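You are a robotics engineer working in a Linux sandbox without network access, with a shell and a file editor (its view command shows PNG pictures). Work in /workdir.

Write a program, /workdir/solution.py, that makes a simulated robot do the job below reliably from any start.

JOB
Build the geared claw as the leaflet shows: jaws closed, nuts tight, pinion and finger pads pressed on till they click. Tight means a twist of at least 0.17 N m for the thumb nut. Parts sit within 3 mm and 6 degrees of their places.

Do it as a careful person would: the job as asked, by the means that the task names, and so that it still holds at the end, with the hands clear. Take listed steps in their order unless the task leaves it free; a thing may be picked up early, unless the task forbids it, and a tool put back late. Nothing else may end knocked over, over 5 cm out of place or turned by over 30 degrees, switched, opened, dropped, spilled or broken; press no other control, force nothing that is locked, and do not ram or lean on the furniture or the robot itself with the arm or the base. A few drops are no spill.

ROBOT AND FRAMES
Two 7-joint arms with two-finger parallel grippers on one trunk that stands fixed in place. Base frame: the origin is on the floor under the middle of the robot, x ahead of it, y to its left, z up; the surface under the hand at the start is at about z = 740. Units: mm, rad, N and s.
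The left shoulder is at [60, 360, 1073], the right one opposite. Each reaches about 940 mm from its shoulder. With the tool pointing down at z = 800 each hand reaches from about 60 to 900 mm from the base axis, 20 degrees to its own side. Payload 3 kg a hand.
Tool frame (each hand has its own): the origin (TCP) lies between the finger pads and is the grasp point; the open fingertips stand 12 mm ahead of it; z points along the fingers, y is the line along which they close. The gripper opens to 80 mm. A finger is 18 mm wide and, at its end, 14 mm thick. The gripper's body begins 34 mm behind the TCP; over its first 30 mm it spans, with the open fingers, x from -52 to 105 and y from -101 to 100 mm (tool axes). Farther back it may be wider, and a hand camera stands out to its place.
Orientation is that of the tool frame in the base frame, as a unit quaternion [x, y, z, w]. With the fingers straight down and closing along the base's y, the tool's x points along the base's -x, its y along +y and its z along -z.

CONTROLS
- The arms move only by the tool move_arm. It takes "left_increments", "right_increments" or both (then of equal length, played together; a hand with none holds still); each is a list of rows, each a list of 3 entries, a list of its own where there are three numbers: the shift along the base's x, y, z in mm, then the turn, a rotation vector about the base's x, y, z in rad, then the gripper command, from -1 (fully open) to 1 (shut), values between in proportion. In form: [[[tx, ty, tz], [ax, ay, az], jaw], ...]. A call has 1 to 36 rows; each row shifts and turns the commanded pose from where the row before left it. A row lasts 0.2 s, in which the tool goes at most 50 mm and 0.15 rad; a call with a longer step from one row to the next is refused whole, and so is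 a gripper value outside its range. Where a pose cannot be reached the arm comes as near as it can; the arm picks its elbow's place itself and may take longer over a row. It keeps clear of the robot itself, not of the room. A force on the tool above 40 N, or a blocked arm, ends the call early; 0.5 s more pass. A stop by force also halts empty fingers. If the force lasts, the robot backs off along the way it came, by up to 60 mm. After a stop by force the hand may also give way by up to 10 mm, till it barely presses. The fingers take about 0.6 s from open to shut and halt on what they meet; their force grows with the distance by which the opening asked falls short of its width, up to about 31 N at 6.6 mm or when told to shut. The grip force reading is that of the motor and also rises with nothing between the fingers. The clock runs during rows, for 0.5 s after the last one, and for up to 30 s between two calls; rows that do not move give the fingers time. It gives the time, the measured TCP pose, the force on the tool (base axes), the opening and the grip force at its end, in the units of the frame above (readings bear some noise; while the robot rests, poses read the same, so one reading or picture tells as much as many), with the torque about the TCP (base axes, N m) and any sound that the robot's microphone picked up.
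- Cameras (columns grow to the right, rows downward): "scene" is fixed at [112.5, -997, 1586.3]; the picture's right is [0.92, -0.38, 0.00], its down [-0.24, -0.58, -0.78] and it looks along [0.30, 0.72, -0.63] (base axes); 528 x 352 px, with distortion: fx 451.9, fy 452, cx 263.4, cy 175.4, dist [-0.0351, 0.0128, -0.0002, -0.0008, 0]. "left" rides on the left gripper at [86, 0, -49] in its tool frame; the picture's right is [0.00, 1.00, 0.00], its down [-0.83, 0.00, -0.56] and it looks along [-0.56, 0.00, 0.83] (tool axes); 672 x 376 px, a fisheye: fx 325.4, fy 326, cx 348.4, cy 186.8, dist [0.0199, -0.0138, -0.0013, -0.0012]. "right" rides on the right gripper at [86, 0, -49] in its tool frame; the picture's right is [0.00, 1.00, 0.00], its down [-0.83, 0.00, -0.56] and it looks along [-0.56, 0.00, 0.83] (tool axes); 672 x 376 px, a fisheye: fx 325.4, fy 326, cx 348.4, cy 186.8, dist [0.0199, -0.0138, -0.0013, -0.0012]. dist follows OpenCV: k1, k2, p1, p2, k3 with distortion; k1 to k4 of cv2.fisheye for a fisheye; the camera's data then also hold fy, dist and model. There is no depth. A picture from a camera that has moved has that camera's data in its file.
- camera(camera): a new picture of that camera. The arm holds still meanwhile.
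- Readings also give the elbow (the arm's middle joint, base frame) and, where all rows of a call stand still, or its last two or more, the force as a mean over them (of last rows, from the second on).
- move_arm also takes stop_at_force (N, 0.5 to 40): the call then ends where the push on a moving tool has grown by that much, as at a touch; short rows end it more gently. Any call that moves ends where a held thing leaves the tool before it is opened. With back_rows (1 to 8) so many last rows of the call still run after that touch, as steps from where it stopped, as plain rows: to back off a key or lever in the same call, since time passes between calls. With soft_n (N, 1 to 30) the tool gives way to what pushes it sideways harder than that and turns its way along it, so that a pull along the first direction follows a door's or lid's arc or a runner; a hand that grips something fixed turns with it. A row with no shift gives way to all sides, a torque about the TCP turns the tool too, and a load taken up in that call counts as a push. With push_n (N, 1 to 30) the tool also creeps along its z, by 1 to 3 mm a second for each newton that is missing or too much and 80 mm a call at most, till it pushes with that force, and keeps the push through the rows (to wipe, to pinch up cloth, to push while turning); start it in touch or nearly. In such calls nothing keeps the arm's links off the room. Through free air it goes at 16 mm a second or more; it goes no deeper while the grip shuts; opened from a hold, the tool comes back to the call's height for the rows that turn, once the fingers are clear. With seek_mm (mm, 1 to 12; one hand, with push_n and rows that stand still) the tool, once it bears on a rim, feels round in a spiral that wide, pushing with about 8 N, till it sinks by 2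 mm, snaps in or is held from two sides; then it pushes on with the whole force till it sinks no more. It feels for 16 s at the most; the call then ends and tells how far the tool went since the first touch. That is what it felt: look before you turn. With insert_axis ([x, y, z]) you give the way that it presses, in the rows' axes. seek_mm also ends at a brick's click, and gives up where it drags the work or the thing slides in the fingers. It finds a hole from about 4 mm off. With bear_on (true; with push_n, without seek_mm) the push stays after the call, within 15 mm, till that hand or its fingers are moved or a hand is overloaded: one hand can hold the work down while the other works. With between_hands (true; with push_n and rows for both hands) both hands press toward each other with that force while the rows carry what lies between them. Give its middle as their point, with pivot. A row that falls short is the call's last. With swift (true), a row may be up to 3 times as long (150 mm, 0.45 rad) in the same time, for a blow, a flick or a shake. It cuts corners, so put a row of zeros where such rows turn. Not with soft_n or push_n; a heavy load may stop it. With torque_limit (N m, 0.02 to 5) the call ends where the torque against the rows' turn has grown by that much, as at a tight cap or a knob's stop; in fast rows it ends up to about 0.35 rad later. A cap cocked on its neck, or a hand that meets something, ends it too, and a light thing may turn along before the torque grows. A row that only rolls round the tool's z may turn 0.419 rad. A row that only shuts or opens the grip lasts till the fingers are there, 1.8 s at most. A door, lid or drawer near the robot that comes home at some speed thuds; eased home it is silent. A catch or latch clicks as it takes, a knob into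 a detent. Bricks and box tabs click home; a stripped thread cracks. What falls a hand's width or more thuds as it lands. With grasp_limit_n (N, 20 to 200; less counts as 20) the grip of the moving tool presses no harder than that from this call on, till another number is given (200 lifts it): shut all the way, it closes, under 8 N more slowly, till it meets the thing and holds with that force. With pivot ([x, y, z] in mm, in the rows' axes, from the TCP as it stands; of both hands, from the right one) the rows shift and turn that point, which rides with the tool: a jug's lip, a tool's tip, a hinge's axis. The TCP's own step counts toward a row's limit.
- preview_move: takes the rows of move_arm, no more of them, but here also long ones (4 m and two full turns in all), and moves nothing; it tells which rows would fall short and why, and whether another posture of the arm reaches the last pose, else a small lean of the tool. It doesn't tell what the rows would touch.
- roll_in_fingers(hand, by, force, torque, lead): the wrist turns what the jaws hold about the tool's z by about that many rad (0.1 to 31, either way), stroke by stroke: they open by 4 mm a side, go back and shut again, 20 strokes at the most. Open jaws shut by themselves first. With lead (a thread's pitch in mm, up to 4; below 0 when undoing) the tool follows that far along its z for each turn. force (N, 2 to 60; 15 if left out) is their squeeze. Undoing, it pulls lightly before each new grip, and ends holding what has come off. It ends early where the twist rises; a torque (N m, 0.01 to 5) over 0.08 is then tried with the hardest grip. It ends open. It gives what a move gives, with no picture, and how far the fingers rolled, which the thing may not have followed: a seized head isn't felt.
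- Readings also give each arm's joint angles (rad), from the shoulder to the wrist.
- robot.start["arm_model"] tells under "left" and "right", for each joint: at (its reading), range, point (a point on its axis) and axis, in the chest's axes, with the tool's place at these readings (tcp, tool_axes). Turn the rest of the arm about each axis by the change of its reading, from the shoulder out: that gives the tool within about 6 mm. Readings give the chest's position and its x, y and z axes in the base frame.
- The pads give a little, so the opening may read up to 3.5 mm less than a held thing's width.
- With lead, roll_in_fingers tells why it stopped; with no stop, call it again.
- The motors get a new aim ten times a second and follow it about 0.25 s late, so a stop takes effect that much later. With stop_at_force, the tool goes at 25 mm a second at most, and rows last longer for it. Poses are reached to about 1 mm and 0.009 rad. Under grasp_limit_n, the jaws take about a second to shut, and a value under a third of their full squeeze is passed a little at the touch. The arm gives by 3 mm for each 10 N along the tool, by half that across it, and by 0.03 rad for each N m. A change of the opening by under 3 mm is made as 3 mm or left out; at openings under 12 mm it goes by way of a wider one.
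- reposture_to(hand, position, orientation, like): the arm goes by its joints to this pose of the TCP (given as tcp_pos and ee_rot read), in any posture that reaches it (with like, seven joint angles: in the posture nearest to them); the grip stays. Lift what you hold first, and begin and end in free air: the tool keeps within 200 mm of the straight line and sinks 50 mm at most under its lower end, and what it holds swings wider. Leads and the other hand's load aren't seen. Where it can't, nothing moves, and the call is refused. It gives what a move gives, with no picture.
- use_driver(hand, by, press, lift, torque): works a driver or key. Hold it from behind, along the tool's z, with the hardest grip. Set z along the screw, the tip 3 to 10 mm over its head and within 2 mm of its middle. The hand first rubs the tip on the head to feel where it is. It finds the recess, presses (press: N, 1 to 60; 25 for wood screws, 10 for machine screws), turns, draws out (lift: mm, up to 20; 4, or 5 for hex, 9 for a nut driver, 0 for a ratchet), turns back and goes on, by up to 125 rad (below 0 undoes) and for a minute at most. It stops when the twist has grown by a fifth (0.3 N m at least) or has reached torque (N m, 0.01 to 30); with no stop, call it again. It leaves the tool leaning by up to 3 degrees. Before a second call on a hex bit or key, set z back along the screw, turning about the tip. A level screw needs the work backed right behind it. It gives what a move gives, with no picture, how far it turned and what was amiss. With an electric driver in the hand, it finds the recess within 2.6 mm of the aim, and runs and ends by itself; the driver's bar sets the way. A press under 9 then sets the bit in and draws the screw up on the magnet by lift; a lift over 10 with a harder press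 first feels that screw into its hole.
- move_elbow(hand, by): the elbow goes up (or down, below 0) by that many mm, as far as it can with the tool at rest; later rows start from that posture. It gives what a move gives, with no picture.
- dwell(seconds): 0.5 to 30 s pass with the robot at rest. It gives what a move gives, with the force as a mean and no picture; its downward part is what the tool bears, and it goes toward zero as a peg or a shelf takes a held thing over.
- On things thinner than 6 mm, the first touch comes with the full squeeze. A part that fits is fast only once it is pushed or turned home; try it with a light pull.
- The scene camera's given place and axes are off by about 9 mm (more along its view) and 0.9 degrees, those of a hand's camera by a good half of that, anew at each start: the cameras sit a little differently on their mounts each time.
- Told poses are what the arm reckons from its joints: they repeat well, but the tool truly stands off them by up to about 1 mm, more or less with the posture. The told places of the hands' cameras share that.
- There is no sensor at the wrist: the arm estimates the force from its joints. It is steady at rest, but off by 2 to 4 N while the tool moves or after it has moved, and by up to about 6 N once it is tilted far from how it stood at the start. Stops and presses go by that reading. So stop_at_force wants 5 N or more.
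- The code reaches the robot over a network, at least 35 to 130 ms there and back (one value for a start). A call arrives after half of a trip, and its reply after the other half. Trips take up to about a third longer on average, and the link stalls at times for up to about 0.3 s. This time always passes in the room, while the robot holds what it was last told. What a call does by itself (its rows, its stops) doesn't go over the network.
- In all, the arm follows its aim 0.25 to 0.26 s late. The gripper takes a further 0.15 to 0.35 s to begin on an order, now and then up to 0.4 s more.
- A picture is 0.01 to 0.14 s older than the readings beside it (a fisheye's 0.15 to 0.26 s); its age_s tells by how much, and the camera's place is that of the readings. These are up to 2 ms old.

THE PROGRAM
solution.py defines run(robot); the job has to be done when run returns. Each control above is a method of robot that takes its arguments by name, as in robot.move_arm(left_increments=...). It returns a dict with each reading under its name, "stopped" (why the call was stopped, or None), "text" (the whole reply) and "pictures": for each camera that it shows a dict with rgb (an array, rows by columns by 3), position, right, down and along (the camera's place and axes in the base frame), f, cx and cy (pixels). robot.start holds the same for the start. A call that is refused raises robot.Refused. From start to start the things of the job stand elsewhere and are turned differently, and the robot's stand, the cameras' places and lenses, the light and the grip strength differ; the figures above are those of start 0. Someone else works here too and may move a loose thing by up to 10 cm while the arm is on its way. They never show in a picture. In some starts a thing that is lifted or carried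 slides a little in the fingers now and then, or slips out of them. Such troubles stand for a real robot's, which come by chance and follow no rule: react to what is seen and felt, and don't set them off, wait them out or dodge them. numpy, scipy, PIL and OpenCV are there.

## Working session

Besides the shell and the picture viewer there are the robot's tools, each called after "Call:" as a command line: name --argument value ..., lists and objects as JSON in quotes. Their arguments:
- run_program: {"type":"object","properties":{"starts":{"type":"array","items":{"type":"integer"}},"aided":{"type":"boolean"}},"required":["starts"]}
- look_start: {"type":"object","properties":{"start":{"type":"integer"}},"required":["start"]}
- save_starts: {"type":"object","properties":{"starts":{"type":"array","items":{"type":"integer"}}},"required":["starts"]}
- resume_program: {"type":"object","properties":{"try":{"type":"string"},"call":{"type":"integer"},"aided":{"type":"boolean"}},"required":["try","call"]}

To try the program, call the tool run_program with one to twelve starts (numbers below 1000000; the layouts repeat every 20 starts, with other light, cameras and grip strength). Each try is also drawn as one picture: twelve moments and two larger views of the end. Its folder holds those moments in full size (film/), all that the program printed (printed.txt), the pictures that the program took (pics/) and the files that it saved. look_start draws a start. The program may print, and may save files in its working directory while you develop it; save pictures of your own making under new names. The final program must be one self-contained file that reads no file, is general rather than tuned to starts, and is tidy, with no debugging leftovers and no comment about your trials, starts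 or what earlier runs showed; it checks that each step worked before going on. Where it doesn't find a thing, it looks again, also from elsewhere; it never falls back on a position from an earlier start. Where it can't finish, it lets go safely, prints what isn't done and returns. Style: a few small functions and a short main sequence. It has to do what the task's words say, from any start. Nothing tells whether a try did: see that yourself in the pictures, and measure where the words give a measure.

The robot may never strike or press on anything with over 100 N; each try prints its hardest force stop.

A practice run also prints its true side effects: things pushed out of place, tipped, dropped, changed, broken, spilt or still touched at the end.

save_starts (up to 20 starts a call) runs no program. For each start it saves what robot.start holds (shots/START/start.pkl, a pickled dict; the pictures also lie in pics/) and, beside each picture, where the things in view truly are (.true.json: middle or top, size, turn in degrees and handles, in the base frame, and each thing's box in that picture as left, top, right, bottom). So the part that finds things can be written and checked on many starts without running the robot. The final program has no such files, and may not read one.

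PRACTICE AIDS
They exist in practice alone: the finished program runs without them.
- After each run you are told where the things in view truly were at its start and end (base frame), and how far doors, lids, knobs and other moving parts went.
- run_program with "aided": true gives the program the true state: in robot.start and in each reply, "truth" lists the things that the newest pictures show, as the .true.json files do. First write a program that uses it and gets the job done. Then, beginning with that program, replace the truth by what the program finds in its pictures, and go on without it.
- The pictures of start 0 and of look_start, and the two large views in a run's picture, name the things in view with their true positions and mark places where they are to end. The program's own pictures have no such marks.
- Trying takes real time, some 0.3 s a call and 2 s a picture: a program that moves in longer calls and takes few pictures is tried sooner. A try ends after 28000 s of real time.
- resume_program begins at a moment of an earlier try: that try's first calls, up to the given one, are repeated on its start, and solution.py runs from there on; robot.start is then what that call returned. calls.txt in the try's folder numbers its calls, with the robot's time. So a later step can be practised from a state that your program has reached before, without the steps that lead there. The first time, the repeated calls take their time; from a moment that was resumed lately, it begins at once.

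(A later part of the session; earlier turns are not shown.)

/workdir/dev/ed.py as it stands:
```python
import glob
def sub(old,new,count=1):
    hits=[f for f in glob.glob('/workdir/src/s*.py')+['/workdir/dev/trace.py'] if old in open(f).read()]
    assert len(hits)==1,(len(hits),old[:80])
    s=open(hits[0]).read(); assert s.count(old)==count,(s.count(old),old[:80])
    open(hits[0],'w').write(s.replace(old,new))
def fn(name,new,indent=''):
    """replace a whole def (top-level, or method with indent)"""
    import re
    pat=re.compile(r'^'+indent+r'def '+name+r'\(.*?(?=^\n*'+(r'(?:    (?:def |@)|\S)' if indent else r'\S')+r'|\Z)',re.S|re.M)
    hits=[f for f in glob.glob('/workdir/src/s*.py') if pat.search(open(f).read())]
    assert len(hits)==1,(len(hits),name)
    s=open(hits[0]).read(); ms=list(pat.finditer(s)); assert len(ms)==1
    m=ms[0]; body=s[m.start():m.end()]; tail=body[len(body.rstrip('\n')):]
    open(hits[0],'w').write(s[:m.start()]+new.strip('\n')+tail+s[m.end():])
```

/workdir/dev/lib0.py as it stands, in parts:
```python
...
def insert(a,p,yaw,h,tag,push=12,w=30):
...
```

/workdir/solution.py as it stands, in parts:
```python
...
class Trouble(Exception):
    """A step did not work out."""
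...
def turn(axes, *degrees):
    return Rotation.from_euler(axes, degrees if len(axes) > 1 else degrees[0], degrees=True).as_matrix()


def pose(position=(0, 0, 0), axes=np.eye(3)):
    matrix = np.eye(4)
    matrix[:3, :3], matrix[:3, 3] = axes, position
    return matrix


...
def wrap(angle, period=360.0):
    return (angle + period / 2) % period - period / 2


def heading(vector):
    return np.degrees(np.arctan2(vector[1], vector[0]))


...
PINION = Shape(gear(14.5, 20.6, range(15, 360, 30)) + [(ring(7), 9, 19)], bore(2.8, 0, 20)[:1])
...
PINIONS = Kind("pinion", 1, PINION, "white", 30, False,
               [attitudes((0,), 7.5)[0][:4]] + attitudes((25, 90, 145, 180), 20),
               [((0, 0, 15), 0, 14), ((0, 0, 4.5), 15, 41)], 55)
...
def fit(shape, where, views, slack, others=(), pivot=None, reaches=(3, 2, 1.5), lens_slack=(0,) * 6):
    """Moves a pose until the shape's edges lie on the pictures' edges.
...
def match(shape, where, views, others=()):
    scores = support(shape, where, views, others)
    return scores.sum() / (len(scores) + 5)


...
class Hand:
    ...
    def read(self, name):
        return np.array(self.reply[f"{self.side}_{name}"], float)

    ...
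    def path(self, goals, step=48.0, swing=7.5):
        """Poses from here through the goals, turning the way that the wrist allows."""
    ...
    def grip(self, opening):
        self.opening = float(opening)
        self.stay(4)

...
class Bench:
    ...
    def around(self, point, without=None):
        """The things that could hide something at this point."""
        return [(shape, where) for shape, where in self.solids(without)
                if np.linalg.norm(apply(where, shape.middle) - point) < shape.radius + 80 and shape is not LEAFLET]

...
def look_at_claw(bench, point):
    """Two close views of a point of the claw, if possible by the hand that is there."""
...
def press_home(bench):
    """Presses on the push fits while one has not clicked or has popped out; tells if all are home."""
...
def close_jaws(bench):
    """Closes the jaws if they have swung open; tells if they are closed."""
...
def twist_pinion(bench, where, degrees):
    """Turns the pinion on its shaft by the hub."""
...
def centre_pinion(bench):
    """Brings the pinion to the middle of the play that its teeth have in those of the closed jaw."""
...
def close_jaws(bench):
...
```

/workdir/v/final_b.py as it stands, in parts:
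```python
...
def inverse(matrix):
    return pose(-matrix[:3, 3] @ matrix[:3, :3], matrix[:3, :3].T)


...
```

```bash
cd /workdir; cat src/s3_motion.py src/s4_bench.py
```

```text
# ---------------------------------------------------------------- moving

DOWN = turn("y", 180)


def attitude(yaw, tilt=0.0, roll=0.0):
    """Fingers down, turned by yaw; a positive tilt raises the camera's side."""
    return turn("ZYX", yaw, tilt, roll) @ DOWN


def angles_of(tool):
    (xx, _, _), (yx, _, _), (zx, zy, zz) = tool[:3, :3] @ DOWN.T
    return np.degrees([np.arctan2(yx, xx), -np.arcsin(np.clip(zx, -1, 1)), np.arctan2(zy, zz)])


def raised(where, by):
    return pose(by * UP) @ where


class Hand:
    def __init__(self, robot, side):
        self.robot, self.side, self.reply = robot, side, robot.start
        self.sign = 1 if side == "left" else -1
        self.shoulder = np.array([60.0, 360.0 * self.sign, 1073.0])
        self.home = pose([430, 440 * self.sign, 1250], DOWN)
        self.lens, self.opening = Lens(), 80.0
        self.load = None    # the part in the fingers and its pose in the tool frame
        self.bite = 0.0     # the width at which that part was gripped
        self.clicks = 0     # push fits heard going home, less those heard popping out
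        self.balked = []    # poses from which the fingers got no further down

    def call(self, control, **arguments):
        """Runs a control of the robot, listening for clicks."""
        try:
            reply = getattr(self.robot, control)(**arguments)
        except self.robot.Refused as refusal:
            raise Trouble(f"{control} was refused: {refusal}") from None
        heard = "".join(line for line in reply["text"].splitlines() if line.startswith("heard"))
        self.clicks += heard.count("snap") + heard.count("click") - heard.count("pop")
        return reply

    def act(self, control, **arguments):
        """Runs a control that moves, minding the load; fingers that lose it may shut on a bolt or pin."""
        self.reply = self.call(control, **arguments)
        if self.load and (self.width < min(self.bite / 2, 9) or "left the tool" in str(self.reply["stopped"])):
            self.load = None
            raise Trouble("it has slipped out of the fingers")

    def read(self, name):
        return np.array(self.reply[f"{self.side}_{name}"], float)

    @property
    def tool(self):
        return pose(self.read("tcp_pos"), Rotation.from_quat(self.read("ee_rot")).as_matrix())

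    @property
    def width(self):
        return float(self.read("grip_width"))

    def easy_yaw(self, tool):
        """The yaw that puts the last joint in the middle of its range."""
        return heading(tool[:3, 3] - self.shoulder) - 45 * self.sign

    def twist(self, tool):
        return wrap(angles_of(tool)[0] - self.easy_yaw(tool))

    def strain(self, tool):
        """How hard a pose is for the arm by reach, wrist turn and wrist bend; beyond 1 it is too hard."""
        axis = tool[:3, 2]
        flange = tool[:3, 3] - 207 * axis - self.shoulder
        across = flange - (flange @ axis) * axis
        wrist = flange - 88 * across / np.linalg.norm(across)
        reach, out = np.linalg.norm(wrist), np.hypot(*wrist[:2])
        bend = np.arccos(np.clip((reach ** 2 + 393 ** 2 - 327 ** 2) / (2 * 393 * reach), -1, 1))
        forearm = np.arctan2(wrist[2], out) - bend + 0.21
        straightness = np.degrees(forearm - np.arctan2(axis[2], axis[:2] @ wrist[:2] / out))
        return max(abs(reach - 470) / 238, abs(self.twist(tool)) / 145, (50 - straightness) / 45)

    def path(self, goals, step=48.0, swing=7.5):
        """Poses from here through the goals, turning the way that the wrist allows."""
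        poses = [self.tool]
        near = self.easy_yaw(self.tool) + self.sign * (np.degrees(self.read("joint angles")[6]) + 45)
        last = angles_of(self.tool)
        last[0] = near + wrap(last[0] - near)
        for goal in goals:
            start, angles = poses[-1][:3, 3], angles_of(goal)
            near = last[0] if abs(wrap(angles[0] - last[0])) < 10 else self.easy_yaw(goal)
            angles[0] = near + wrap(angles[0] - near)
            count = max(np.linalg.norm(goal[:3, 3] - start) / step, np.abs(angles - last).sum() / swing)
            for share in np.linspace(0, 1, int(count) + 2)[1:]:
                poses.append(pose(start + share * (goal[:3, 3] - start), attitude(*last + share * (angles - last))))
            last = angles
        return poses

    def rows(self, poses):
        turns = (Rotation.from_matrix(b[:3, :3] @ a[:3, :3].T).as_rotvec() for a, b in zip(poses, poses[1:]))
        return [[(b - a)[:3, 3].tolist(), spin.tolist(), 1 - self.opening / 40]
                for a, b, spin in zip(poses, poses[1:], turns)]

    def play(self, poses, **options):
        """Runs through the poses; gives the reason if the arm stopped early."""
        rows = self.rows(poses)
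        for first in range(0, len(rows), 36):
            self.act("move_arm", **{f"{self.side}_increments": rows[first:first + 36]}, **options)
            if self.reply["stopped"]:
                break
        return self.reply["stopped"]

    def move(self, *goals, step=48.0):
        for way in (goals, goals[-1:]):
            poses = self.path(way, step)
            stopped = self.play(poses + poses[-1:] * 2)
            if stopped:
                raise Trouble(f"the {self.side} hand was stopped: {stopped}")
            if np.linalg.norm((self.tool - goals[-1])[:3, 3]) < 4:
                return
        raise Trouble(f"the {self.side} hand does not get there")

    def reaches(self, *goals):
        rows = self.rows(self.path(goals, 150, 30))
        with suppress(Trouble):
            return "short" not in self.call("preview_move", **{f"{self.side}_increments": rows[:36]})["text"]
        return False

    def lower(self, goal, step=3.0):
        """Feels its way straight down to the goal; gives the height that is left."""
        for _ in range(3):
            height = self.tool[2, 3] - goal[2, 3]
            stopped = self.play(self.path([raised(goal, max(height - 2, 0)), goal], step), stop_at_force=7)
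            left = self.tool[2, 3] - goal[2, 3]
            if not stopped or min(left, height - left) < 1.5:
                break
        return left

    def stay(self, rows, **options):
        self.play([self.tool] * (rows + 1), **options)

    def grip(self, opening):
        self.opening = float(opening)
        self.stay(4)

    def look(self):
        picture = self.call("camera", camera=self.side)["pictures"][self.side]
        return View(picture, self.read("tcp_pos"), self.width, self.lens)

    def contorted(self):
        return np.abs(self.read("joint angles")[[2, 4]]).max() > 0.9

    def straighten(self, tool):
        """Goes by the joints to this pose, with the elbow on top."""
        bearing = heading(tool[:3, 3] - self.shoulder)
        like = np.radians([-self.sign * bearing, 0, 0, 120, 0, 55, self.sign * self.twist(tool) - 45])
        with suppress(Trouble):
            self.reply = self.call("reposture_to", hand=self.side, position=tool[:3, 3].tolist(), like=like.tolist(),
                                   orientation=Rotation.from_matrix(tool[:3, :3]).as_quat().tolist())


class Relief:
    """The height of everything on the table, each thing widened by a margin."""

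    ORIGIN = np.array([50.0, -800.0])

    def __init__(self, solids, floor, margin):
        slabs = [apply(where, corners(outline, z, min(z + 10, high))) for shape, where in solids
                 for outline, low, high in shape.prisms for z in np.arange(low, high, 10)]
        self.heights = np.full((1600, 1150), floor, np.float32)
        for slab in sorted(slabs, key=lambda slab: slab[:, 2].max()):
            hull = cv2.convexHull(np.round(slab[:, :2] - self.ORIGIN).astype(np.int32))
            cv2.fillConvexPoly(self.heights, hull, float(slab[:, 2].max()))
            cv2.polylines(self.heights, [hull], True, float(slab[:, 2].max()), max(1, 2 * margin))

    def at(self, points):
        columns, rows = np.round(points[..., :2] - self.ORIGIN).astype(int).T
        return self.heights[rows.clip(0, 1599), columns.clip(0, 1149)]

    def clears(self, tool, opening, gap=1.4):
        points = apply(tool, hand_points(round(opening)))
        return (points[:, 2] - self.at(points)).min() > gap


# ---------------------------------------------------------------- the bench

@dataclass(eq=False)
class Part:
    kind: Kind
    where: np.ndarray
    seat: np.ndarray = None

    @property
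    def middle(self):
        return apply(self.where, self.kind.shape.middle)


class Bench:
    """The two hands, and what is known of the things in front of them."""

    def __init__(self, robot):
        self.hands = [Hand(robot, side) for side in ("right", "left")]
        self.board = self.base = self.leaflet = self.busy = None
        self.parts, self.mounted = [], {}
        self.vain = []      # the kinds and places for which a close look found nothing

    def level(self, z):
        return self.base[2, 3] + z

    def solids(self, without=None):
        fixed = [(BOARD, self.board), (BASE, self.base), (LEAFLET, pose([-3, 0, 0]) @ self.leaflet)]
        return fixed + [(part.kind.shape, part.where) for part in self.parts if part is not without]

    def around(self, point, without=None):
        """The things that could hide something at this point."""
        return [(shape, where) for shape, where in self.solids(without)
                if np.linalg.norm(apply(where, shape.middle) - point) < shape.radius + 80 and shape is not LEAFLET]

    def relief(self, margin, without=None):
        return Relief(self.solids(without), self.level(TABLE_Z), margin)

    def over(self, tool):
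        """The pose above this one from which the hand and its load pass over everything."""
        return raised(tool, max(0, self.level(BOLT_TOP + 48) - tool[2, 3]))

    def route(self, hand, start, goal):
        """Up, across and down; the wrist turns with the fingers plumb, clear of the leaflet and in reach."""
        relief, ends = self.relief(8), [self.over(start), self.over(goal)]
        yaws = np.linspace(*(hand.easy_yaw(end) + hand.twist(end) for end in ends), 3)

        def awkward(tool):
            turned = (pose(tool[:3, 3], attitude(yaw)) for yaw in range(0, 360, 45))
            return max(hand.strain(tool), 1) + sum(not relief.clears(each, 80) for each in turned)

        detours = grid((0, -40, 40, -80, 80, -130), [0], [0])
        across = [min((pose(point + detour, attitude(yaw)) for detour in detours), key=awkward)
                  for point, yaw in zip(np.linspace(*ends, 3)[:, :3, 3], yaws)]
        return [ends[0], *across, ends[1], goal]

    def unwind(self, hand):
        """An arm that has wound itself up would swing its elbow out; it takes a plain posture first."""
        if hand.contorted():
            clear = raised(hand.tool, max(0, self.level(BOLT_TOP + 110) - hand.tool[2, 3]))
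            hand.play(hand.path([clear]))
            hand.straighten(clear)

    def park(self, hand):
        if np.linalg.norm((hand.tool - hand.home)[:3, 3]) > 20:
            if self.leaflet is None:
                hand.play(hand.path([hand.home]))
            else:
                self.unwind(hand)
                hand.play(hand.path(self.route(hand, hand.tool, hand.home)))
        if np.linalg.norm((hand.tool - hand.home)[:3, 3]) > 20:
            hand.straighten(hand.home)

    def make_way(self, hand):
        for other in self.hands:
            if other is not hand:
                self.park(other)
        self.unwind(hand)
        self.busy = hand

    def travel(self, hand, goal):
        self.make_way(hand)
        hand.move(*self.route(hand, hand.tool, goal))

    def remoteness(self, points):
        """Nought on and beside the board, one at 400 mm further out."""
        beyond = np.abs(apply(inverse(self.board), points)[..., :2] + [30, 0]) - [200, 350]
        return np.maximum(beyond.max(-1), 0) / 400

    def clicks(self):
        return sum(hand.clicks for hand in self.hands)

    def loose(self, kind):
        return [part for part in self.parts if part.kind is kind and part not in self.mounted.values()]


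def aimed(target, distance, yaw, tilt):
    """The tool pose from which the camera looks at the target from that distance."""
    axes = attitude(yaw, tilt)
    return pose(target - axes @ apply(MOUNT, distance * UP), axes)


def find_base(bench):
    """Looks over the table from above until the base shows."""
    strip, plate = grid([-67], range(-40, 41, 16), [10]), grid((-40, 0, 70), (-40, -10, 45), [0])
    beside = np.vstack([strip + [20, 0, -10], strip - [20, 0, 10], plate])
    marks = [("white", strip, 2), ("white", beside, -2), ("orange", plate, 1)]
    places = grid(range(300, 800, 7), range(-400, 400, 7), [740 - TABLE_Z])
    for (x, y), hand in product(((460, 60), (360, 200), (580, 200)), bench.hands):
        for each in bench.hands:
            bench.park(each)
        hand.move(pose([x, y * hand.sign, 1090], attitude(0, 5)))
        views = [hand.look()]
        for base in vote(views, marks, places, range(-180, 180, 12))[:10]:
            base = fit(BASE, base, views, (9, 9, 5, 0, 0, 9), reaches=(8, 6, 4, 3, 2))
            if match(BASE, base, views) > 0.55:
                bench.board = bench.base = base
                return find_leaflet(bench, views)
    raise Trouble("the base was not found")


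def find_leaflet(bench, views):
    """The leaflet is a wide white sheet that leans back behind the board."""
    leaning, across = pose(axes=turn("y", 27)), range(-195, 196, 39)
    sheet = apply(leaning, grid([0], across, (8, 50)))
    edge = np.vstack([grid([-8], across, [0]), apply(leaning, grid([0], (-218, 218), (10, 40, 70)))])
    marks = [("white", sheet, 1), ("white", edge, -1)]
    start = np.r_[bench.base[:2, 3], bench.level(TABLE_Z)]
    foot = vote(views, marks, start + grid(range(120, 400, 8), range(-200, 201, 20), [0]), range(-30, 31, 3))[0]
    yaws = heading(foot[:, 0]) + np.arange(-3, 3.1, 0.75)
    foot = vote(views, marks, foot[:3, 3] + grid(range(-16, 17, 2), range(-24, 25, 4), [0]), yaws)[0]
    bench.leaflet = foot @ leaning


def look_from(bench, hand, stands):
    """A picture from each stand (x and y from the base, distance, yaw, tilt) that the arm can take."""
    views, relief = [], bench.relief(10)
    for x, y, distance, yaw, tilt in stands:
        target = bench.base[:3, 3] + [x, y * hand.sign, 0]
        for tool in (aimed(target, distance, yaw * hand.sign, tilt - less) for less in (0, 10, 20)):
            if hand.strain(tool) < 1 and relief.clears(raised(tool, -15), 80):
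                views.append(view_from(bench, hand, tool))
                break
    return views


NEAR_STANDS = ((0, 0, 215, 0, 0), (0, 0, 200, 0, 28), (0, 0, 190, -90, 28), (0, 0, 200, -90, -20), (0, 0, 190, -150, 0))
WIDE_STANDS = ((90, 30, 250, -90, 0), (70, 190, 300, 0, 0), (-90, 240, 300, 0, 20), (-110, 60, 300, 0, 20))


def calibrate(bench, hand):
    """Learns from views of the base how the hand's camera really sits; gives those views."""
    views = look_from(bench, hand, NEAR_STANDS + WIDE_STANDS)
    base = fit(BASE, bench.base, views, (9, 9, 5, 0, 0, 3), reaches=(20, 16, 12, 8, 5, 3, 2, 1.5),
               lens_slack=(8, 8, 8, 1.5, 1.5, 1.5))
    wood = apply(base, grid(range(-160, 120, 20), (-280, -260, -140, -120, 120, 140, 260, 280), [BOARD_Z]))
    tones = np.vstack([view.sample(view.rgb, view.project(wood))[view.shows(wood)] for view in views])
    hand.lens.gain = BOARD_COLOUR / np.median(tones, axis=0)
    for view in views:
        view.prepare()
    if match(BASE, base, views) < 0.55:
        raise Trouble(f"the {hand.side} camera's views of the base do not agree")
    bench.board = bench.base = base
    return views


def sightings(bench, kind, views):
    """Places where several views show a patch like this kind, the most seen first."""
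    eyes, points = [], []
    for view in views:
        for point in blobs(view, kind, bench.level(BOARD_Z + 5)):
            x, y, _ = apply(inverse(bench.base), point)
            if abs(x) < 330 and abs(y) < 600 and not hidden(point, view.eye, [(LEAFLET, bench.leaflet)]):
                eyes.append(view.eye)
                points.append(point)
    points = np.reshape(points, (-1, 3))
    slopes = points - np.reshape(eyes, (-1, 3))
    levels = points + np.arange(-12, 70, 3)[:, None, None] * slopes / slopes[:, 2:]
    while levels.shape[1]:
        gaps = np.linalg.norm(levels[:, :, None] - levels[:, None], axis=3) / (5 + 0.3 * kind.shape.radius)
        odd = 0.01 * np.abs(levels[..., 2] - bench.level(BOARD_Z + 5)) + 5 * bench.remoteness(levels)
        votes = np.exp(-gaps ** 2).sum(2) - odd
        level, best = np.unravel_index(votes.argmax(), votes.shape)
        yield levels[level, gaps[level, best] < 1].mean(0)
        levels = levels[:, gaps[level, best] > 1.5]


def hidden(point, eye, others):
    """Whether most of a small patch round the point is out of sight."""
    patch = point + grid((-6, 6), (-6, 6), [0])
    return any(shape.hides(apply(inverse(at), patch), apply(inverse(at), eye)).sum() > 2 for shape, at in others)


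def best_views(views, point, others, count=4):
    """The views that show a point from nearest by, of one camera if possible."""
    shown = [view for view in views if view.shows(point)[0] and not hidden(point, view.eye, others)]
    shown.sort(key=lambda view: np.linalg.norm(view.eye - point))
    alike = [view for view in shown if view.lens is shown[0].lens]
    return (alike if len(alike) > 2 else shown)[:count]


def look_again(bench, times):
    """New views of the table, each time from somewhat other places."""
    spread, aside = ((1, 0), (1.3, 35), (1.7, -35))[times % 3]
    stands = [(x + aside, y * spread, *rest) for x, y, *rest in NEAR_STANDS[:1] + WIDE_STANDS]
    return [view for hand in bench.hands for view in look_from(bench, hand, stands)]


def filling(kind, where, views):
    """How much of a part at this pose would show in its kind's colour."""
    prisms = zip(kind.shape.corners, kind.shape.centres)
    inner = apply(where, np.vstack([(outer + 2 * centre) / 3 for outer, centre in prisms]))
    return np.mean([view.sample(view.colour(kind.colour), view.project(inner)).mean() for view in views])


def credit(bench, part, quality, views):
    """How much speaks for a find: its edges, its colour, its place, and no vain look there before."""
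    vain = sum(kind is part.kind and np.linalg.norm(point - part.middle) < 25 for kind, point in bench.vain)
    return quality + min(filling(part.kind, part.where, views), 0.6) / 2 - bench.remoteness(part.middle) - 0.15 * vain


SURE, LIKELY = 0.68, 0.3    # credits of a find


def finds(bench, kind, views, earlier):
    """(credit, part) for places where a part of this kind may lie, until enough of them are sure."""
    relief, found = bench.relief(0), []
    wanted = kind.count - sum(part.kind is kind for part in bench.parts)
    for point in chain(earlier, islice(sightings(bench, kind, views), 10)):
        sure = [part for score, part in found if score > SURE]
        if len(sure) >= wanted:
            break
        point[2] = max(point[2], min(relief.at(point), bench.level(0)) + 5)
        others = bench.around(point)
        seen = best_views(views, point + 4 * UP, others)
        alike = [part for part in bench.parts + sure if part.kind.colour == kind.colour]
        if len(seen) > 1 and all(np.linalg.norm(part.middle - point) > 14 for part in alike):
            where, quality = recognise(kind, point, seen, others, 8 + 0.2 * kind.shape.radius)
            found.append((credit(bench, Part(kind, where), quality, seen), Part(kind, where)))
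    return found


def adopt(bench, found, least):
    """Takes the best finds for parts, as far as they are wanted and do not lie inside other things."""
    for score, part in sorted(found, key=lambda entry: -entry[0]):
        alike = [other for other in bench.parts if other.kind is part.kind]
        apart = all(np.linalg.norm(other.middle - part.middle) > 12 for other in alike)
        free = score > SURE or sunk(part.kind.shape, part.where, bench.around(part.middle)) < 0.25
        if score > least and len(alike) < part.kind.count and apart and free:
            bench.parts.append(part)


def survey(bench, views):
    """Finds all loose parts anew, trying first where they were."""
    earlier = {kind: [part.middle for part in bench.loose(kind)] for kind in KINDS}
    bench.parts, found = list(bench.mounted.values()), []
    for kind in KINDS:
        found += finds(bench, kind, views, earlier[kind])
        adopt(bench, found, SURE)
    adopt(bench, found, LIKELY)


def take_stock(bench):
    find_base(bench)
    views = [view for hand in bench.hands for view in calibrate(bench, hand)]
    find_leaflet(bench, views)
    survey(bench, views)


def close_stands(bench, hand, point, others=()):
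    """Tool poses that show a point from nearby, each from a direction far from those before it."""
    relief, options, stands = bench.relief(8), [], []
    height = bench.over(pose(point))[2, 3] - MOUNT[2, 3] - point[2]
    for yaw, slant in product(range(0, 360, 15), (12, 27, 42)):
        way = turn("z", yaw) @ [-np.tan(np.radians(slant)), 0, 1]
        tool = pose(point + height * way - attitude(yaw) @ MOUNT[:3, 3], attitude(yaw))
        if hand.strain(tool) < 0.98 and relief.clears(tool, 80) and not hidden(point, point + height * way, others):
            options.append((tool, way / np.linalg.norm(way)))
    apart, strains = np.array([way[2] for _, way in options]), np.array([hand.strain(tool) for tool, _ in options])
    for _ in options:
        tool, taken = options[np.argmax(apart - 0.25 * strains)]
        apart = np.minimum(apart, [np.linalg.norm(way - taken) for _, way in options])
        stands.append(tool)
    return stands


def view_from(bench, hand, tool):
    hand.opening = 80.0
    bench.travel(hand, tool)
    return hand.look()


def examine(bench, part):
    """Looks at a loose part from close by, with a hand that gets well round it, until its pose is sure."""
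    views, others = [], bench.around(part.middle, part)
    hands = sorted(bench.hands, key=lambda hand: abs(np.linalg.norm(part.middle - hand.shoulder) - 560))
    hand, stands = max(((hand, close_stands(bench, hand, part.middle, others)) for hand in hands),
                       key=lambda choice: min(len(choice[1]), 24))
    for tool in stands[:4]:
        views.append(view_from(bench, hand, tool))
        if len(views) > 1:
            where, quality = recognise(part.kind, part.middle, views, others, expected=[part.where])
            needed = 0.5 if lean(where) < 1 else 0.35 if len(views) == len(stands[:4]) else 1
            if quality > needed and filling(part.kind, where, views) > 0.1:
                part.where = where
                return views
    bench.vain.append((part.kind, part.middle))
    raise Trouble(f"the {part.kind.name} is not where it was")
```

```bash
cd /workdir; cat > /tmp/e.py <<'EOF'
import sys; sys.path.insert(0,'/workdir/dev')
from ed import sub, fn
sub('''    if hand.opening < hand.width - 0.5:
        hand.grip(min(80''','''    if hand.opening < hand.width - 0.5 or hand.read("grip_force") > 5:
        hand.grip(min(80''')
fn('centre_pinion','''def centre_pinion(bench):
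    """Brings the pinion to the middle of the play that its teeth have in the closed jaw's; tells if it is there."""
    part = bench.mounted["pinion"]
    for tolerance in (3, 3, 4, 6):
        with suppress(Trouble):
            views, others = look_at_claw(bench, part.middle), bench.around(part.middle, part)
            ways = (fit(PINION, part.where @ pose(axes=turn("z", yaw)), views, (1, 1, 0.5, 0, 0, 3), others)
                    for yaw in range(-15, 15, 5))
            where = max(ways, key=lambda way: match(PINION, way, views, others))
            off = wrap(heading((inverse(bench.base) @ where)[:, 0]), PINIONS.period)
            if abs(off) < tolerance:
                return True
            if abs(off) < 11:    # beyond this it stands tooth on tooth, and turning it would drive the jaw
                twist_pinion(bench, where, -off)
    return False
''')
sub('''    if close_jaws(bench):
        centre_pinion(bench)
    if not close_jaws(bench):
        raise Trouble("the jaws do not close fully")
    if not press_home(bench):
        raise Trouble("a push fit has not clicked home")
''','''    close_jaws(bench)
    meshed = centre_pinion(bench)
    if not close_jaws(bench):
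        raise Trouble("the jaws do not close fully")
    if not press_home(bench):
        raise Trouble("a push fit has not clicked home")
    if not meshed:
        raise Trouble("the pinion does not mesh as it should")
''')
EOF
python /tmp/e.py; cat dev/build.sh; dev/build.sh final; python - <<'EOF'
import ast,re
s=open('/workdir/solution.py').read()
print(len(s.splitlines()), [ (i+1,len(l)) for i,l in enumerate(s.splitlines()) if len(l)>120])
t=ast.parse(s)
names=[n.name for n in ast.walk(t) if isinstance(n,(ast.FunctionDef,ast.ClassDef))]
for n in t.body:
    if isinstance(n,ast.Assign):
        for tg in n.targets:
            names+= [x.id for x in ast.walk(tg) if isinstance(x,ast.Name)]
    if isinstance(n,(ast.Import,ast.ImportFrom)):
        names+=[a.asname or a.name for a in n.names]
print([n for n in set(names) if len(re.findall(r'\b'+n+r'\b',s))<2])
EOF
tail -50 solution.py; grep -n "grip_force" runs/036_start188/calls.txt | head -3; ls runs/036_start188; cat /tmp/m.py
```

```text
#!/bin/bash
cd /workdir; cat src/s[0-9]*.py > solution.py; [ "$1" = final ] || cat dev/trace.py >> solution.py; python3 -c "
import ast; ast.parse(open('solution.py').read())"; wc -l solution.py
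1675 solution.py
1675 []
['run']
    hand.move(bench.over(hand.tool), step=20)


def centre_pinion(bench):
    """Brings the pinion to the middle of the play that its teeth have in the closed jaw's; tells if it is there."""
    part = bench.mounted["pinion"]
    for tolerance in (3, 3, 4, 6):
        with suppress(Trouble):
            views, others = look_at_claw(bench, part.middle), bench.around(part.middle, part)
            ways = (fit(PINION, part.where @ pose(axes=turn("z", yaw)), views, (1, 1, 0.5, 0, 0, 3), others)
                    for yaw in range(-15, 15, 5))
            where = max(ways, key=lambda way: match(PINION, way, views, others))
            off = wrap(heading((inverse(bench.base) @ where)[:, 0]), PINIONS.period)
            if abs(off) < tolerance:
                return True
            if abs(off) < 11:    # beyond this it stands tooth on tooth, and turning it would drive the jaw
                twist_pinion(bench, where, -off)
    return False


def build(bench):
    take_stock(bench)
    for step in STEPS:
        if step.kind in (BRIDGES, PINIONS):
            close_jaws(bench)
        mount(bench, step)
        press_home(bench)
    close_jaws(bench)
    meshed = centre_pinion(bench)
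    if not close_jaws(bench):
        raise Trouble("the jaws do not close fully")
    if not press_home(bench):
        raise Trouble("a push fit has not clicked home")
    if not meshed:
        raise Trouble("the pinion does not mesh as it should")


def run(robot):
    bench = Bench(robot)
    try:
        build(bench)
        print("The claw is built.")
    except Trouble as trouble:
        missing = [step.name for step in STEPS if step.name not in bench.mounted]
        print(f"Not finished: {trouble}. Not fitted: {', '.join(missing) or 'nothing'}.")
        if bench.base is not None:
            recover(bench)
    for hand in bench.hands:
        with suppress(Trouble):
            bench.park(hand)
calls.txt
film
film.png
pics
printed.txt
solution.py
import numpy as np
# true end poses as reported by run 036: (name, x, y, z, turn)
R={188:"s583,50,778,-90 b539,31,801,-90 r506,54,798,-89 g506,7,798,-90 w583,55,798,-151 n540,55,811 p454,21,805 n540,7,811 p454,39,805",
189:"s530,49,778,-91 b488,30,801,-90 r454,54,798,-91 g454,6,798,-91 w530,54,798,-54 n488,6,811 p402,22,805 n488,54,811 p402,40,805",
190:"b540,-69,801,-90 r507,-46,798,-89 g506,-93,798,-91 w583,-45,798,178 n540,-93,811 p454,-78,805 n540,-45,811 p454,-61,805",
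191:"b590,-70,801,-91 r557,-47,798,-89 g556,-94,798,-91 w633,-46,798,-150 n590,-94,811 p504,-79,805 n590,-46,811 p505,-62,805",
192:"b539,-70,801,-89 r504,-47,798,-89 g505,-95,798,-89 w581,-46,798,90 n539,-94,811 p453,-63,805 n539,-46,811 p453,-81,805",
193:"s532,-51,778,-90 b488,-71,801,-90 r455,-46,798,-90 g455,-93,798,-91 w532,-46,798,120 n489,-94,811 p403,-61,805 n489,-46,811 p403,-77,805",
194:"s532,0,778,-89 b489,-20,801,-89 r456,4,798,-89 g456,-44,798,-90 w532,5,798,-120 n490,-44,811 p404,-12,805 n489,4,811 p404,-29,805",
195:"s532,0,778,-90 b489,-20,801,-89 r456,3,798,-89 g455,-44,798,-90 w532,5,798,-120 n489,4,811 p403,-29,805 n490,-44,811 p404,-12,805",
196:"b589,30,801,-90 r555,53,798,-90 g556,6,798,-91 w631,54,798,-150 n589,6,811 p504,21,805 n589,54,811 p503,38,805",
197:"b690,-19,801,-90 r657,5,798,-90 g657,-43,798,-90 w732,6,798,-90 n690,5,811 p604,-10,805 n690,-43,811 p605,-28,805"}
P=dict(s=[(42.4,19,778)],b=[(0,0,801)],r=[(-33.5,24,798)],g=[(-33.5,-24,798)],w=[(42.4,24.3,798)],n=[(0,24,811),(0,-24,811)],p=[(-85.5,9.2,805),(-85.5,-9.2,805)])
for s,t in R.items():
    T=[(k[0],np.array(k[1:].split(','),float)) for k in t.split()]
    mid=np.mean([v[:2] for k,v in T if k=='n'],0)
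    e=[(min(np.linalg.norm(v[:3]-np.r_[mid,0]-q) for q in P[k]),k) for k,v in T]
    a=[(abs((v[3]+90+(15 if k=='w' else 180))%(30 if k=='w' else 360)-(15 if k=='w' else 180)),k) for k,v in T if len(v)>3]
    print(s,'worst mm %.1f %s'%max(e),'worst deg %.0f %s'%max(a))
```

Call:
run_program --starts '[218,219,220,221,222,223,224,225,226,227]'

```text
start 218: the program ran to its end; ended at 1385 s after 434 calls; force stops 0; side effects: none; picture: runs/038_start218/film.png
truly, at the start (base frame, mm): micro servo middle [536.0, 155.0, 770.0], turned -156.0 degrees; bridge plate middle [405.0, -190.0, 765.0], turned -90.0 degrees; red jaw middle [546.0, 220.0, 771.0], turned -90.0 degrees; nylon spacer middle [624.0, 275.0, 759.0], turned 126.0 degrees; green jaw middle [546.0, -160.0, 771.0], turned -90.0 degrees; nylon spacer middle [402.0, 150.0, 759.0], turned 154.0 degrees; white pinion middle [590.0, -80.0, 764.0], turned -90.0 degrees; thumb nut middle [321.0, 162.0, 751.0], turned 64.0 degrees; finger pad middle [488.0, 141.0, 761.0], turned 165.0 degrees; thumb nut middle [339.0, -234.0, 760.0], turned -20.0 degrees; finger pad middle [631.0, 96.0, 761.0], turned -3.0 degrees; claw base middle [520.0, 30.0, 786.0], turned -90.0 degrees; claw project board middle [490.0, 30.0, 751.0], turned -90.0 degrees; geared claw leaflet middle [828.0, 44.0, 873.0], turned -78.0 degrees
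truly, at the end (base frame, mm): micro servo middle [585.0, 47.0, 778.0], turned -90.0 degrees; bridge plate middle [542.0, 28.0, 801.0], turned -91.0 degrees; red jaw middle [509.0, 52.0, 798.0], turned -89.0 degrees; nylon spacer middle [541.0, 5.0, 783.0], turned 126.0 degrees; green jaw middle [508.0, 4.0, 798.0], turned -90.0 degrees; white pinion middle [585.0, 52.0, 798.0], turned -152.0 degrees; thumb nut middle [542.0, 52.0, 811.0], turned -117.0 degrees; finger pad middle [456.0, 36.0, 805.0], turned 165.0 degrees; thumb nut middle [542.0, 4.0, 811.0], turned -51.0 degrees; finger pad middle [456.0, 20.0, 805.0], turned -96.0 degrees
pinion: the pinion has moved
The claw is built.

start 219: the program ran to its end; ended at 1409 s after 427 calls; force stops 0; side effects: none; picture: runs/038_start219/film.png
truly, at the start (base frame, mm): micro servo middle [509.0, 79.0, 770.0], turned -153.0 degrees; bridge plate middle [355.0, -240.0, 765.0], turned -90.0 degrees; red jaw middle [496.0, 170.0, 771.0], turned -90.0 degrees; nylon spacer middle [265.0, 192.0, 745.0], turned 1.0 degrees; green jaw middle [496.0, -210.0, 771.0], turned -90.0 degrees; nylon spacer middle [334.0, 240.0, 759.0], turned -12.0 degrees; white pinion middle [497.0, -111.0, 764.0], turned -89.0 degrees; thumb nut middle [266.0, 38.0, 752.0], turned -104.0 degrees; finger pad middle [582.0, 110.0, 761.0], turned -63.0 degrees; thumb nut middle [289.0, -109.0, 760.0], turned 129.0 degrees; finger pad middle [450.0, 115.0, 761.0], turned 131.0 degrees; claw base middle [470.0, -20.0, 786.0], turned -90.0 degrees; claw project board middle [440.0, -20.0, 751.0], turned -90.0 degrees; geared claw leaflet middle [755.0, -64.0, 873.0], turned -80.0 degrees
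truly, at the end (base frame, mm): micro servo middle [533.0, -1.0, 778.0], turned -90.0 degrees; bridge plate middle [489.0, -20.0, 801.0], turned -90.0 degrees; red jaw middle [456.0, 4.0, 798.0], turned -90.0 degrees; green jaw middle [456.0, -44.0, 798.0], turned -91.0 degrees; white pinion middle [533.0, 4.0, 798.0], turned -121.0 degrees; thumb nut middle [490.0, 4.0, 811.0], turned 80.0 degrees; finger pad middle [404.0, -28.0, 805.0], turned -124.0 degrees; thumb nut middle [490.0, -44.0, 811.0], turned 134.0 degrees; finger pad middle [404.0, -11.0, 805.0], turned 158.0 degrees
left thumb nut: the thumb nut has moved
The claw is built.

start 220: the program ran to its end; ended at 1197 s after 371 calls; force stops 0; side effects: none; picture: runs/038_start220/film.png
truly, at the start (base frame, mm): micro servo middle [508.0, 9.0, 770.0], turned 103.0 degrees; bridge plate middle [355.0, -340.0, 765.0], turned -90.0 degrees; red jaw middle [496.0, 70.0, 771.0], turned -90.0 degrees; nylon spacer middle [305.0, 36.0, 759.0], turned -141.0 degrees; green jaw middle [496.0, -310.0, 771.0], turned -90.0 degrees; nylon spacer middle [354.0, 170.0, 759.0], turned -56.0 degrees; white pinion middle [540.0, -230.0, 764.0], turned -90.0 degrees; thumb nut middle [264.0, -208.0, 746.0], turned 109.0 degrees; finger pad middle [429.0, 17.0, 761.0], turned -142.0 degrees; thumb nut middle [311.0, -100.0, 760.0], turned 11.0 degrees; finger pad middle [390.0, -5.0, 761.0], turned 90.0 degrees; claw base middle [470.0, -120.0, 786.0], turned -90.0 degrees; claw project board middle [440.0, -120.0, 751.0], turned -90.0 degrees; orange t-shirt middle [912.0, 301.0, 1085.0], its own corners (two of the hem, then the upper outer ends) [[885.0, 343.0, 1051.0], [922.0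, 304.0, 1051.0], [888.0, 192.0, 1051.0], [878.0, 270.0, 1051.0]], the middle of its top edge [897.0, 279.0, 1120.0], 16% lying open; geared claw leaflet middle [775.0, -108.0, 873.0], turned -73.0 degrees
truly, at the end (base frame, mm): bridge plate middle [488.0, -121.0, 801.0], turned -90.0 degrees; red jaw middle [454.0, -97.0, 798.0], turned -90.0 degrees; green jaw middle [454.0, -144.0, 798.0], turned -91.0 degrees; white pinion middle [531.0, -97.0, 798.0], turned -148.0 degrees; thumb nut middle [489.0, -145.0, 811.0], turned 116.0 degrees; finger pad middle [402.0, -129.0, 805.0], turned -110.0 degrees; thumb nut middle [489.0, -97.0, 811.0], turned 14.0 degrees; finger pad middle [402.0, -111.0, 805.0], turned 122.0 degrees
The claw is built.

start 221: the program ran to its end; ended at 1119 s after 345 calls; force stops 0; side effects: none; picture: runs/038_start221/film.png
truly, at the start (base frame, mm): micro servo middle [675.0, 138.0, 770.0], turned -19.0 degrees; bridge plate middle [455.0, -190.0, 765.0], turned -90.0 degrees; red jaw middle [596.0, 220.0, 771.0], turned -90.0 degrees; nylon spacer middle [512.0, 256.0, 759.0], turned 175.0 degrees; green jaw middle [596.0, -160.0, 771.0], turned -90.0 degrees; nylon spacer middle [381.0, -23.0, 759.0], turned 0.0 degrees; white pinion middle [444.0, 62.0, 764.0], turned 36.0 degrees; thumb nut middle [690.0, -155.0, 760.0], turned -144.0 degrees; finger pad middle [545.0, 166.0, 761.0], turned 108.0 degrees; thumb nut middle [698.0, -107.0, 760.0], turned 29.0 degrees; finger pad middle [499.0, 134.0, 761.0], turned -2.0 degrees; claw base middle [570.0, 30.0, 786.0], turned -90.0 degrees; claw project board middle [540.0, 30.0, 751.0], turned -90.0 degrees; geared claw leaflet middle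 [869.0, 63.0, 873.0], turned -87.0 degrees
truly, at the end (base frame, mm): bridge plate middle [589.0, 30.0, 801.0], turned -89.0 degrees; red jaw middle [555.0, 53.0, 798.0], turned -89.0 degrees; green jaw middle [556.0, 6.0, 798.0], turned -89.0 degrees; white pinion middle [632.0, 54.0, 798.0], turned 119.0 degrees; thumb nut middle [590.0, 6.0, 811.0], turned -139.0 degrees; finger pad middle [504.0, 20.0, 805.0], turned 77.0 degrees; thumb nut middle [589.0, 54.0, 811.0], turned 8.0 degrees; finger pad middle [503.0, 38.0, 805.0], turned 28.0 degrees
The claw is built.

start 222: the program ran to its end; ended at 1351 s after 426 calls; force stops 0; side effects: none; picture: runs/038_start222/film.png
truly, at the start (base frame, mm): micro servo middle [495.0, 149.0, 770.0], turned -101.0 degrees; bridge plate middle [355.0, -190.0, 765.0], turned -90.0 degrees; red jaw middle [496.0, 220.0, 771.0], turned -90.0 degrees; nylon spacer middle [403.0, 276.0, 759.0], turned 69.0 degrees; green jaw middle [496.0, -160.0, 771.0], turned -90.0 degrees; nylon spacer middle [524.0, 272.0, 759.0], turned 3.0 degrees; white pinion middle [325.0, -70.0, 764.0], turned -21.0 degrees; thumb nut middle [610.0, -144.0, 751.0], turned -179.0 degrees; finger pad middle [460.0, 145.0, 761.0], turned 90.0 degrees; thumb nut middle [441.0, -232.0, 760.0], turned -175.0 degrees; finger pad middle [390.0, 145.0, 761.0], turned 90.0 degrees; geared claw leaflet middle [769.0, -26.0, 873.0], turned -101.0 degrees; purple t-shirt middle [918.0, -300.0, 1085.0], its own corners (two of the hem, then the upper outer ends) [[969.0, -311.0, 1052.0], [963.0, -274.0, 1051.0], [891.0, -241.0, 1051.0], [924.0, -411.0, 1057.0]], the middle of its top edge [870.0, -313.0, 1051.0],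 17% lying open; claw base middle [470.0, 30.0, 786.0], turned -90.0 degrees; claw project board middle [440.0, 30.0, 751.0], turned -90.0 degrees
truly, at the end (base frame, mm): micro servo middle [531.0, 48.0, 778.0], turned -90.0 degrees; bridge plate middle [488.0, 29.0, 801.0], turned -90.0 degrees; red jaw middle [454.0, 53.0, 798.0], turned -90.0 degrees; green jaw middle [454.0, 6.0, 798.0], turned -91.0 degrees; white pinion middle [531.0, 53.0, 798.0], turned 29.0 degrees; thumb nut middle [488.0, 53.0, 811.0], turned 115.0 degrees; finger pad middle [402.0, 21.0, 805.0], turned 121.0 degrees; thumb nut middle [488.0, 5.0, 811.0], turned -111.0 degrees; finger pad middle [402.0, 38.0, 805.0], turned 120.0 degrees
right spacer: it has slipped out of the fingers
pinion: it has slipped out of the fingers
The claw is built.

start 223: the program ran to its end; ended at 1276 s after 386 calls; force stops 0; side effects: none; picture: runs/038_start223/film.png
truly, at the start (base frame, mm): micro servo middle [781.0, 12.0, 770.0], turned 90.0 degrees; bridge plate middle [555.0, -240.0, 765.0], turned -90.0 degrees; red jaw middle [696.0, 170.0, 771.0], turned -90.0 degrees; nylon spacer middle [457.0, -9.0, 745.0], turned 39.0 degrees; green jaw middle [696.0, -210.0, 771.0], turned -90.0 degrees; nylon spacer middle [554.0, 320.0, 745.0], turned 172.0 degrees; white pinion middle [740.0, -130.0, 764.0], turned -90.0 degrees; thumb nut middle [466.0, -146.0, 752.0], turned -94.0 degrees; finger pad middle [660.0, 95.0, 761.0], turned 90.0 degrees; thumb nut middle [470.0, -207.0, 750.0], turned -96.0 degrees; finger pad middle [696.0, 101.0, 761.0], turned -167.0 degrees; claw base middle [670.0, -20.0, 786.0], turned -90.0 degrees; claw project board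 middle [640.0, -20.0, 751.0], turned -90.0 degrees
truly, at the end (base frame, mm): bridge plate middle [690.0, -19.0, 801.0], turned -90.0 degrees; red jaw middle [657.0, 5.0, 798.0], turned -90.0 degrees; green jaw middle [656.0, -43.0, 798.0], turned -91.0 degrees; white pinion middle [733.0, 5.0, 798.0], turned -91.0 degrees; thumb nut middle [690.0, 5.0, 811.0], turned 152.0 degrees; finger pad middle [604.0, -10.0, 805.0], turned 90.0 degrees; thumb nut middle [690.0, -43.0, 811.0], turned -11.0 degrees; finger pad middle [604.0, -27.0, 805.0], turned -137.0 degrees
The claw is built.

start 224: the program ran to its end; ended at 1353 s after 426 calls; force stops 0; side effects: none; picture: runs/038_start224/film.png
truly, at the start (base frame, mm): micro servo middle [584.0, -42.0, 770.0], turned 92.0 degrees; bridge plate middle [355.0, -240.0, 765.0], turned -90.0 degrees; red jaw middle [496.0, 170.0, 771.0], turned -90.0 degrees; nylon spacer middle [598.0, 168.0, 759.0], turned -162.0 degrees; green jaw middle [496.0, -210.0, 771.0], turned -90.0 degrees; nylon spacer middle [390.0, 173.0, 759.0], turned -134.0 degrees; white pinion middle [334.0, 13.0, 764.0], turned -147.0 degrees; thumb nut middle [397.0, -192.0, 760.0], turned 3.0 degrees; finger pad middle [507.0, 81.0, 761.0], turned -49.0 degrees; thumb nut middle [246.0, 166.0, 746.0], turned 131.0 degrees; finger pad middle [402.0, 120.0, 761.0], turned 29.0 degrees; orange t-shirt middle [912.0, 401.0, 1085.0], its own corners (two of the hem, then the upper outer ends) [[885.0, 443.0, 1051.0], [922.0, 404.0, 1051.0], [888.0, 292.0, 1051.0], [878.0, 370.0, 1051.0]], the middle of its top edge [897.0, 379.0, 1120.0], 16% lying open; claw base middle [470.0, -20.0, 786.0], turned -90.0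 degrees; geared claw leaflet middle [767.0, -52.0, 873.0], turned -96.0 degrees; claw project board middle [440.0, -20.0, 751.0], turned -90.0 degrees; purple t-shirt middle [918.0, -350.0, 1085.0], its own corners (two of the hem, then the upper outer ends) [[969.0, -361.0, 1052.0], [963.0, -324.0, 1051.0], [891.0, -291.0, 1051.0], [924.0, -461.0, 1057.0]], the middle of its top edge [870.0, -363.0, 1051.0], 17% lying open
truly, at the end (base frame, mm): micro servo middle [532.0, -1.0, 778.0], turned -90.0 degrees; bridge plate middle [489.0, -21.0, 801.0], turned -90.0 degrees; red jaw middle [456.0, 3.0, 798.0], turned -90.0 degrees; green jaw middle [456.0, -44.0, 798.0], turned -91.0 degrees; white pinion middle [532.0, 4.0, 798.0], turned -180.0 degrees; thumb nut middle [489.0, 3.0, 811.0], turned 38.0 degrees; finger pad middle [404.0, -28.0, 805.0], turned -51.0 degrees; thumb nut middle [489.0, -45.0, 811.0], turned 172.0 degrees; finger pad middle [404.0, -12.0, 805.0], turned 29.0 degrees
right thumb nut: it has slipped out of the fingers
The claw is built.

start 225: the program ran to its end; ended at 1354 s after 404 calls; force stops 0; side effects: none; picture: runs/038_start225/film.png
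truly, at the start (base frame, mm): micro servo middle [740.0, 90.0, 770.0], turned -90.0 degrees; bridge plate middle [555.0, -240.0, 765.0], turned -90.0 degrees; red jaw middle [696.0, 170.0, 771.0], turned -90.0 degrees; nylon spacer middle [457.0, 19.0, 745.0], turned -56.0 degrees; green jaw middle [696.0, -210.0, 771.0], turned -90.0 degrees; nylon spacer middle [457.0, -46.0, 745.0], turned -96.0 degrees; white pinion middle [699.0, -121.0, 764.0], turned 128.0 degrees; thumb nut middle [482.0, -107.0, 760.0], turned -48.0 degrees; finger pad middle [777.0, -6.0, 761.0], turned 80.0 degrees; thumb nut middle [502.0, -163.0, 760.0], turned 68.0 degrees; finger pad middle [703.0, 95.0, 761.0], turned 71.0 degrees; claw base middle [670.0, -20.0, 786.0], turned -90.0 degrees; claw project board middle [640.0, -20.0, 751.0], turned -90.0 degrees
truly, at the end (base frame, mm): bridge plate middle [689.0, -20.0, 801.0], turned -90.0 degrees; red jaw middle [655.0, 3.0, 798.0], turned -89.0 degrees; green jaw middle [655.0, -44.0, 798.0], turned -90.0 degrees; nylon spacer middle [689.0, -44.0, 783.0], turned -96.0 degrees; white pinion middle [731.0, 4.0, 798.0], turned -118.0 degrees; thumb nut middle [689.0, 3.0, 811.0], turned -69.0 degrees; finger pad middle [603.0, -29.0, 805.0], turned 7.0 degrees; thumb nut middle [689.0, -45.0, 811.0], turned 47.0 degrees; finger pad middle [603.0, -13.0, 805.0], turned 101.0 degrees
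left spacer: the spacer has moved
The claw is built.

start 226: the program ran to its end; ended at 1301 s after 391 calls; force stops 0; side effects: none; picture: runs/038_start226/film.png
truly, at the start (base frame, mm): micro servo middle [580.0, -164.0, 770.0], turned 73.0 degrees; bridge plate middle [355.0, -340.0, 765.0], turned -90.0 degrees; red jaw middle [496.0, 70.0, 771.0], turned -90.0 degrees; nylon spacer middle [576.0, 130.0, 759.0], turned -168.0 degrees; green jaw middle [496.0, -310.0, 771.0], turned -90.0 degrees; nylon spacer middle [405.0, 165.0, 759.0], turned 0.0 degrees; white pinion middle [334.0, -183.0, 764.0], turned 153.0 degrees; thumb nut middle [268.0, -66.0, 746.0], turned 159.0 degrees; finger pad middle [444.0, -15.0, 761.0], turned -5.0 degrees; thumb nut middle [425.0, -246.0, 760.0], turned -103.0 degrees; finger pad middle [536.0, -5.0, 761.0], turned -73.0 degrees; geared claw leaflet middle [762.0, -167.0, 873.0], turned -92.0 degrees; orange t-shirt middle [912.0, 301.0, 1085.0], its own corners (two of the hem, then the upper outer ends) [[885.0, 343.0, 1051.0], [922.0, 304.0, 1051.0], [888.0, 192.0, 1051.0], [878.0, 270.0, 1051.0]], the middle of its top edge [897.0, 279.0, 1120.0], 16% lying open; claw base middle [470.0, -120.0, 786.0], turned -90.0 degrees; purple t-shirt middle [918.0, -450.0, 1085.0], its own corners (two of the hem, then the upper outer ends) [[969.0, -461.0, 1052.0], [963.0, -424.0, 1051.0], [891.0, -391.0, 1051.0], [924.0, -561.0, 1057.0]], the middle of its top edge [870.0, -463.0, 1051.0], 17% lying open; claw project board middle [440.0, -120.0, 751.0], turned -90.0 degrees
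truly, at the end (base frame, mm): micro servo middle [531.0, -101.0, 778.0], turned -90.0 degrees; bridge plate middle [489.0, -121.0, 801.0], turned -90.0 degrees; red jaw middle [455.0, -96.0, 798.0], turned -90.0 degrees; green jaw middle [455.0, -145.0, 798.0], turned -89.0 degrees; white pinion middle [531.0, -96.0, 798.0], turned -90.0 degrees; thumb nut middle [489.0, -144.0, 811.0], turned 165.0 degrees; finger pad middle [403.0, -111.0, 805.0], turned -7.0 degrees; thumb nut middle [489.0, -96.0, 811.0], turned -68.0 degrees; finger pad middle [403.0, -130.0, 805.0], turned -72.0 degrees
left spacer: the spacer has moved
The claw is built.

start 227: the program ran to its end; ended at 1266 s after 386 calls; force stops 0; side effects: none; picture: runs/038_start227/film.png
truly, at the start (base frame, mm): micro servo middle [584.0, 46.0, 770.0], turned -26.0 degrees; bridge plate middle [355.0, -290.0, 765.0], turned -90.0 degrees; red jaw middle [496.0, 120.0, 771.0], turned -90.0 degrees; nylon spacer middle [315.0, 101.0, 759.0], turned -82.0 degrees; green jaw middle [496.0, -260.0, 771.0], turned -90.0 degrees; nylon spacer middle [290.0, -59.0, 759.0], turned -28.0 degrees; white pinion middle [540.0, -180.0, 764.0], turned -90.0 degrees; thumb nut middle [347.0, -183.0, 760.0], turned 68.0 degrees; finger pad middle [576.0, -34.0, 761.0], turned -107.0 degrees; thumb nut middle [330.0, 59.0, 760.0], turned -140.0 degrees; finger pad middle [427.0, 28.0, 761.0], turned -162.0 degrees; orange t-shirt middle [912.0, 351.0, 1085.0], its own corners (two of the hem, then the upper outer ends) [[885.0, 393.0, 1051.0], [922.0, 354.0, 1051.0], [888.0, 242.0, 1051.0], [878.0, 320.0, 1051.0]], the middle of its top edge [897.0, 329.0, 1120.0], 16% lying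 open; geared claw leaflet middle [774.0, -44.0, 873.0], turned -83.0 degrees; claw base middle [470.0, -70.0, 786.0], turned -90.0 degrees; claw project board middle [440.0, -70.0, 751.0], turned -90.0 degrees
truly, at the end (base frame, mm): bridge plate middle [490.0, -69.0, 801.0], turned -90.0 degrees; red jaw middle [457.0, -45.0, 798.0], turned -91.0 degrees; green jaw middle [456.0, -93.0, 798.0], turned -91.0 degrees; white pinion middle [533.0, -45.0, 798.0], turned -120.0 degrees; thumb nut middle [490.0, -93.0, 811.0], turned 72.0 degrees; finger pad middle [405.0, -77.0, 805.0], turned 164.0 degrees; thumb nut middle [490.0, -45.0, 811.0], turned -165.0 degrees; finger pad middle [404.0, -60.0, 805.0], turned -160.0 degrees
left spacer: the spacer has moved
The claw is built.
```

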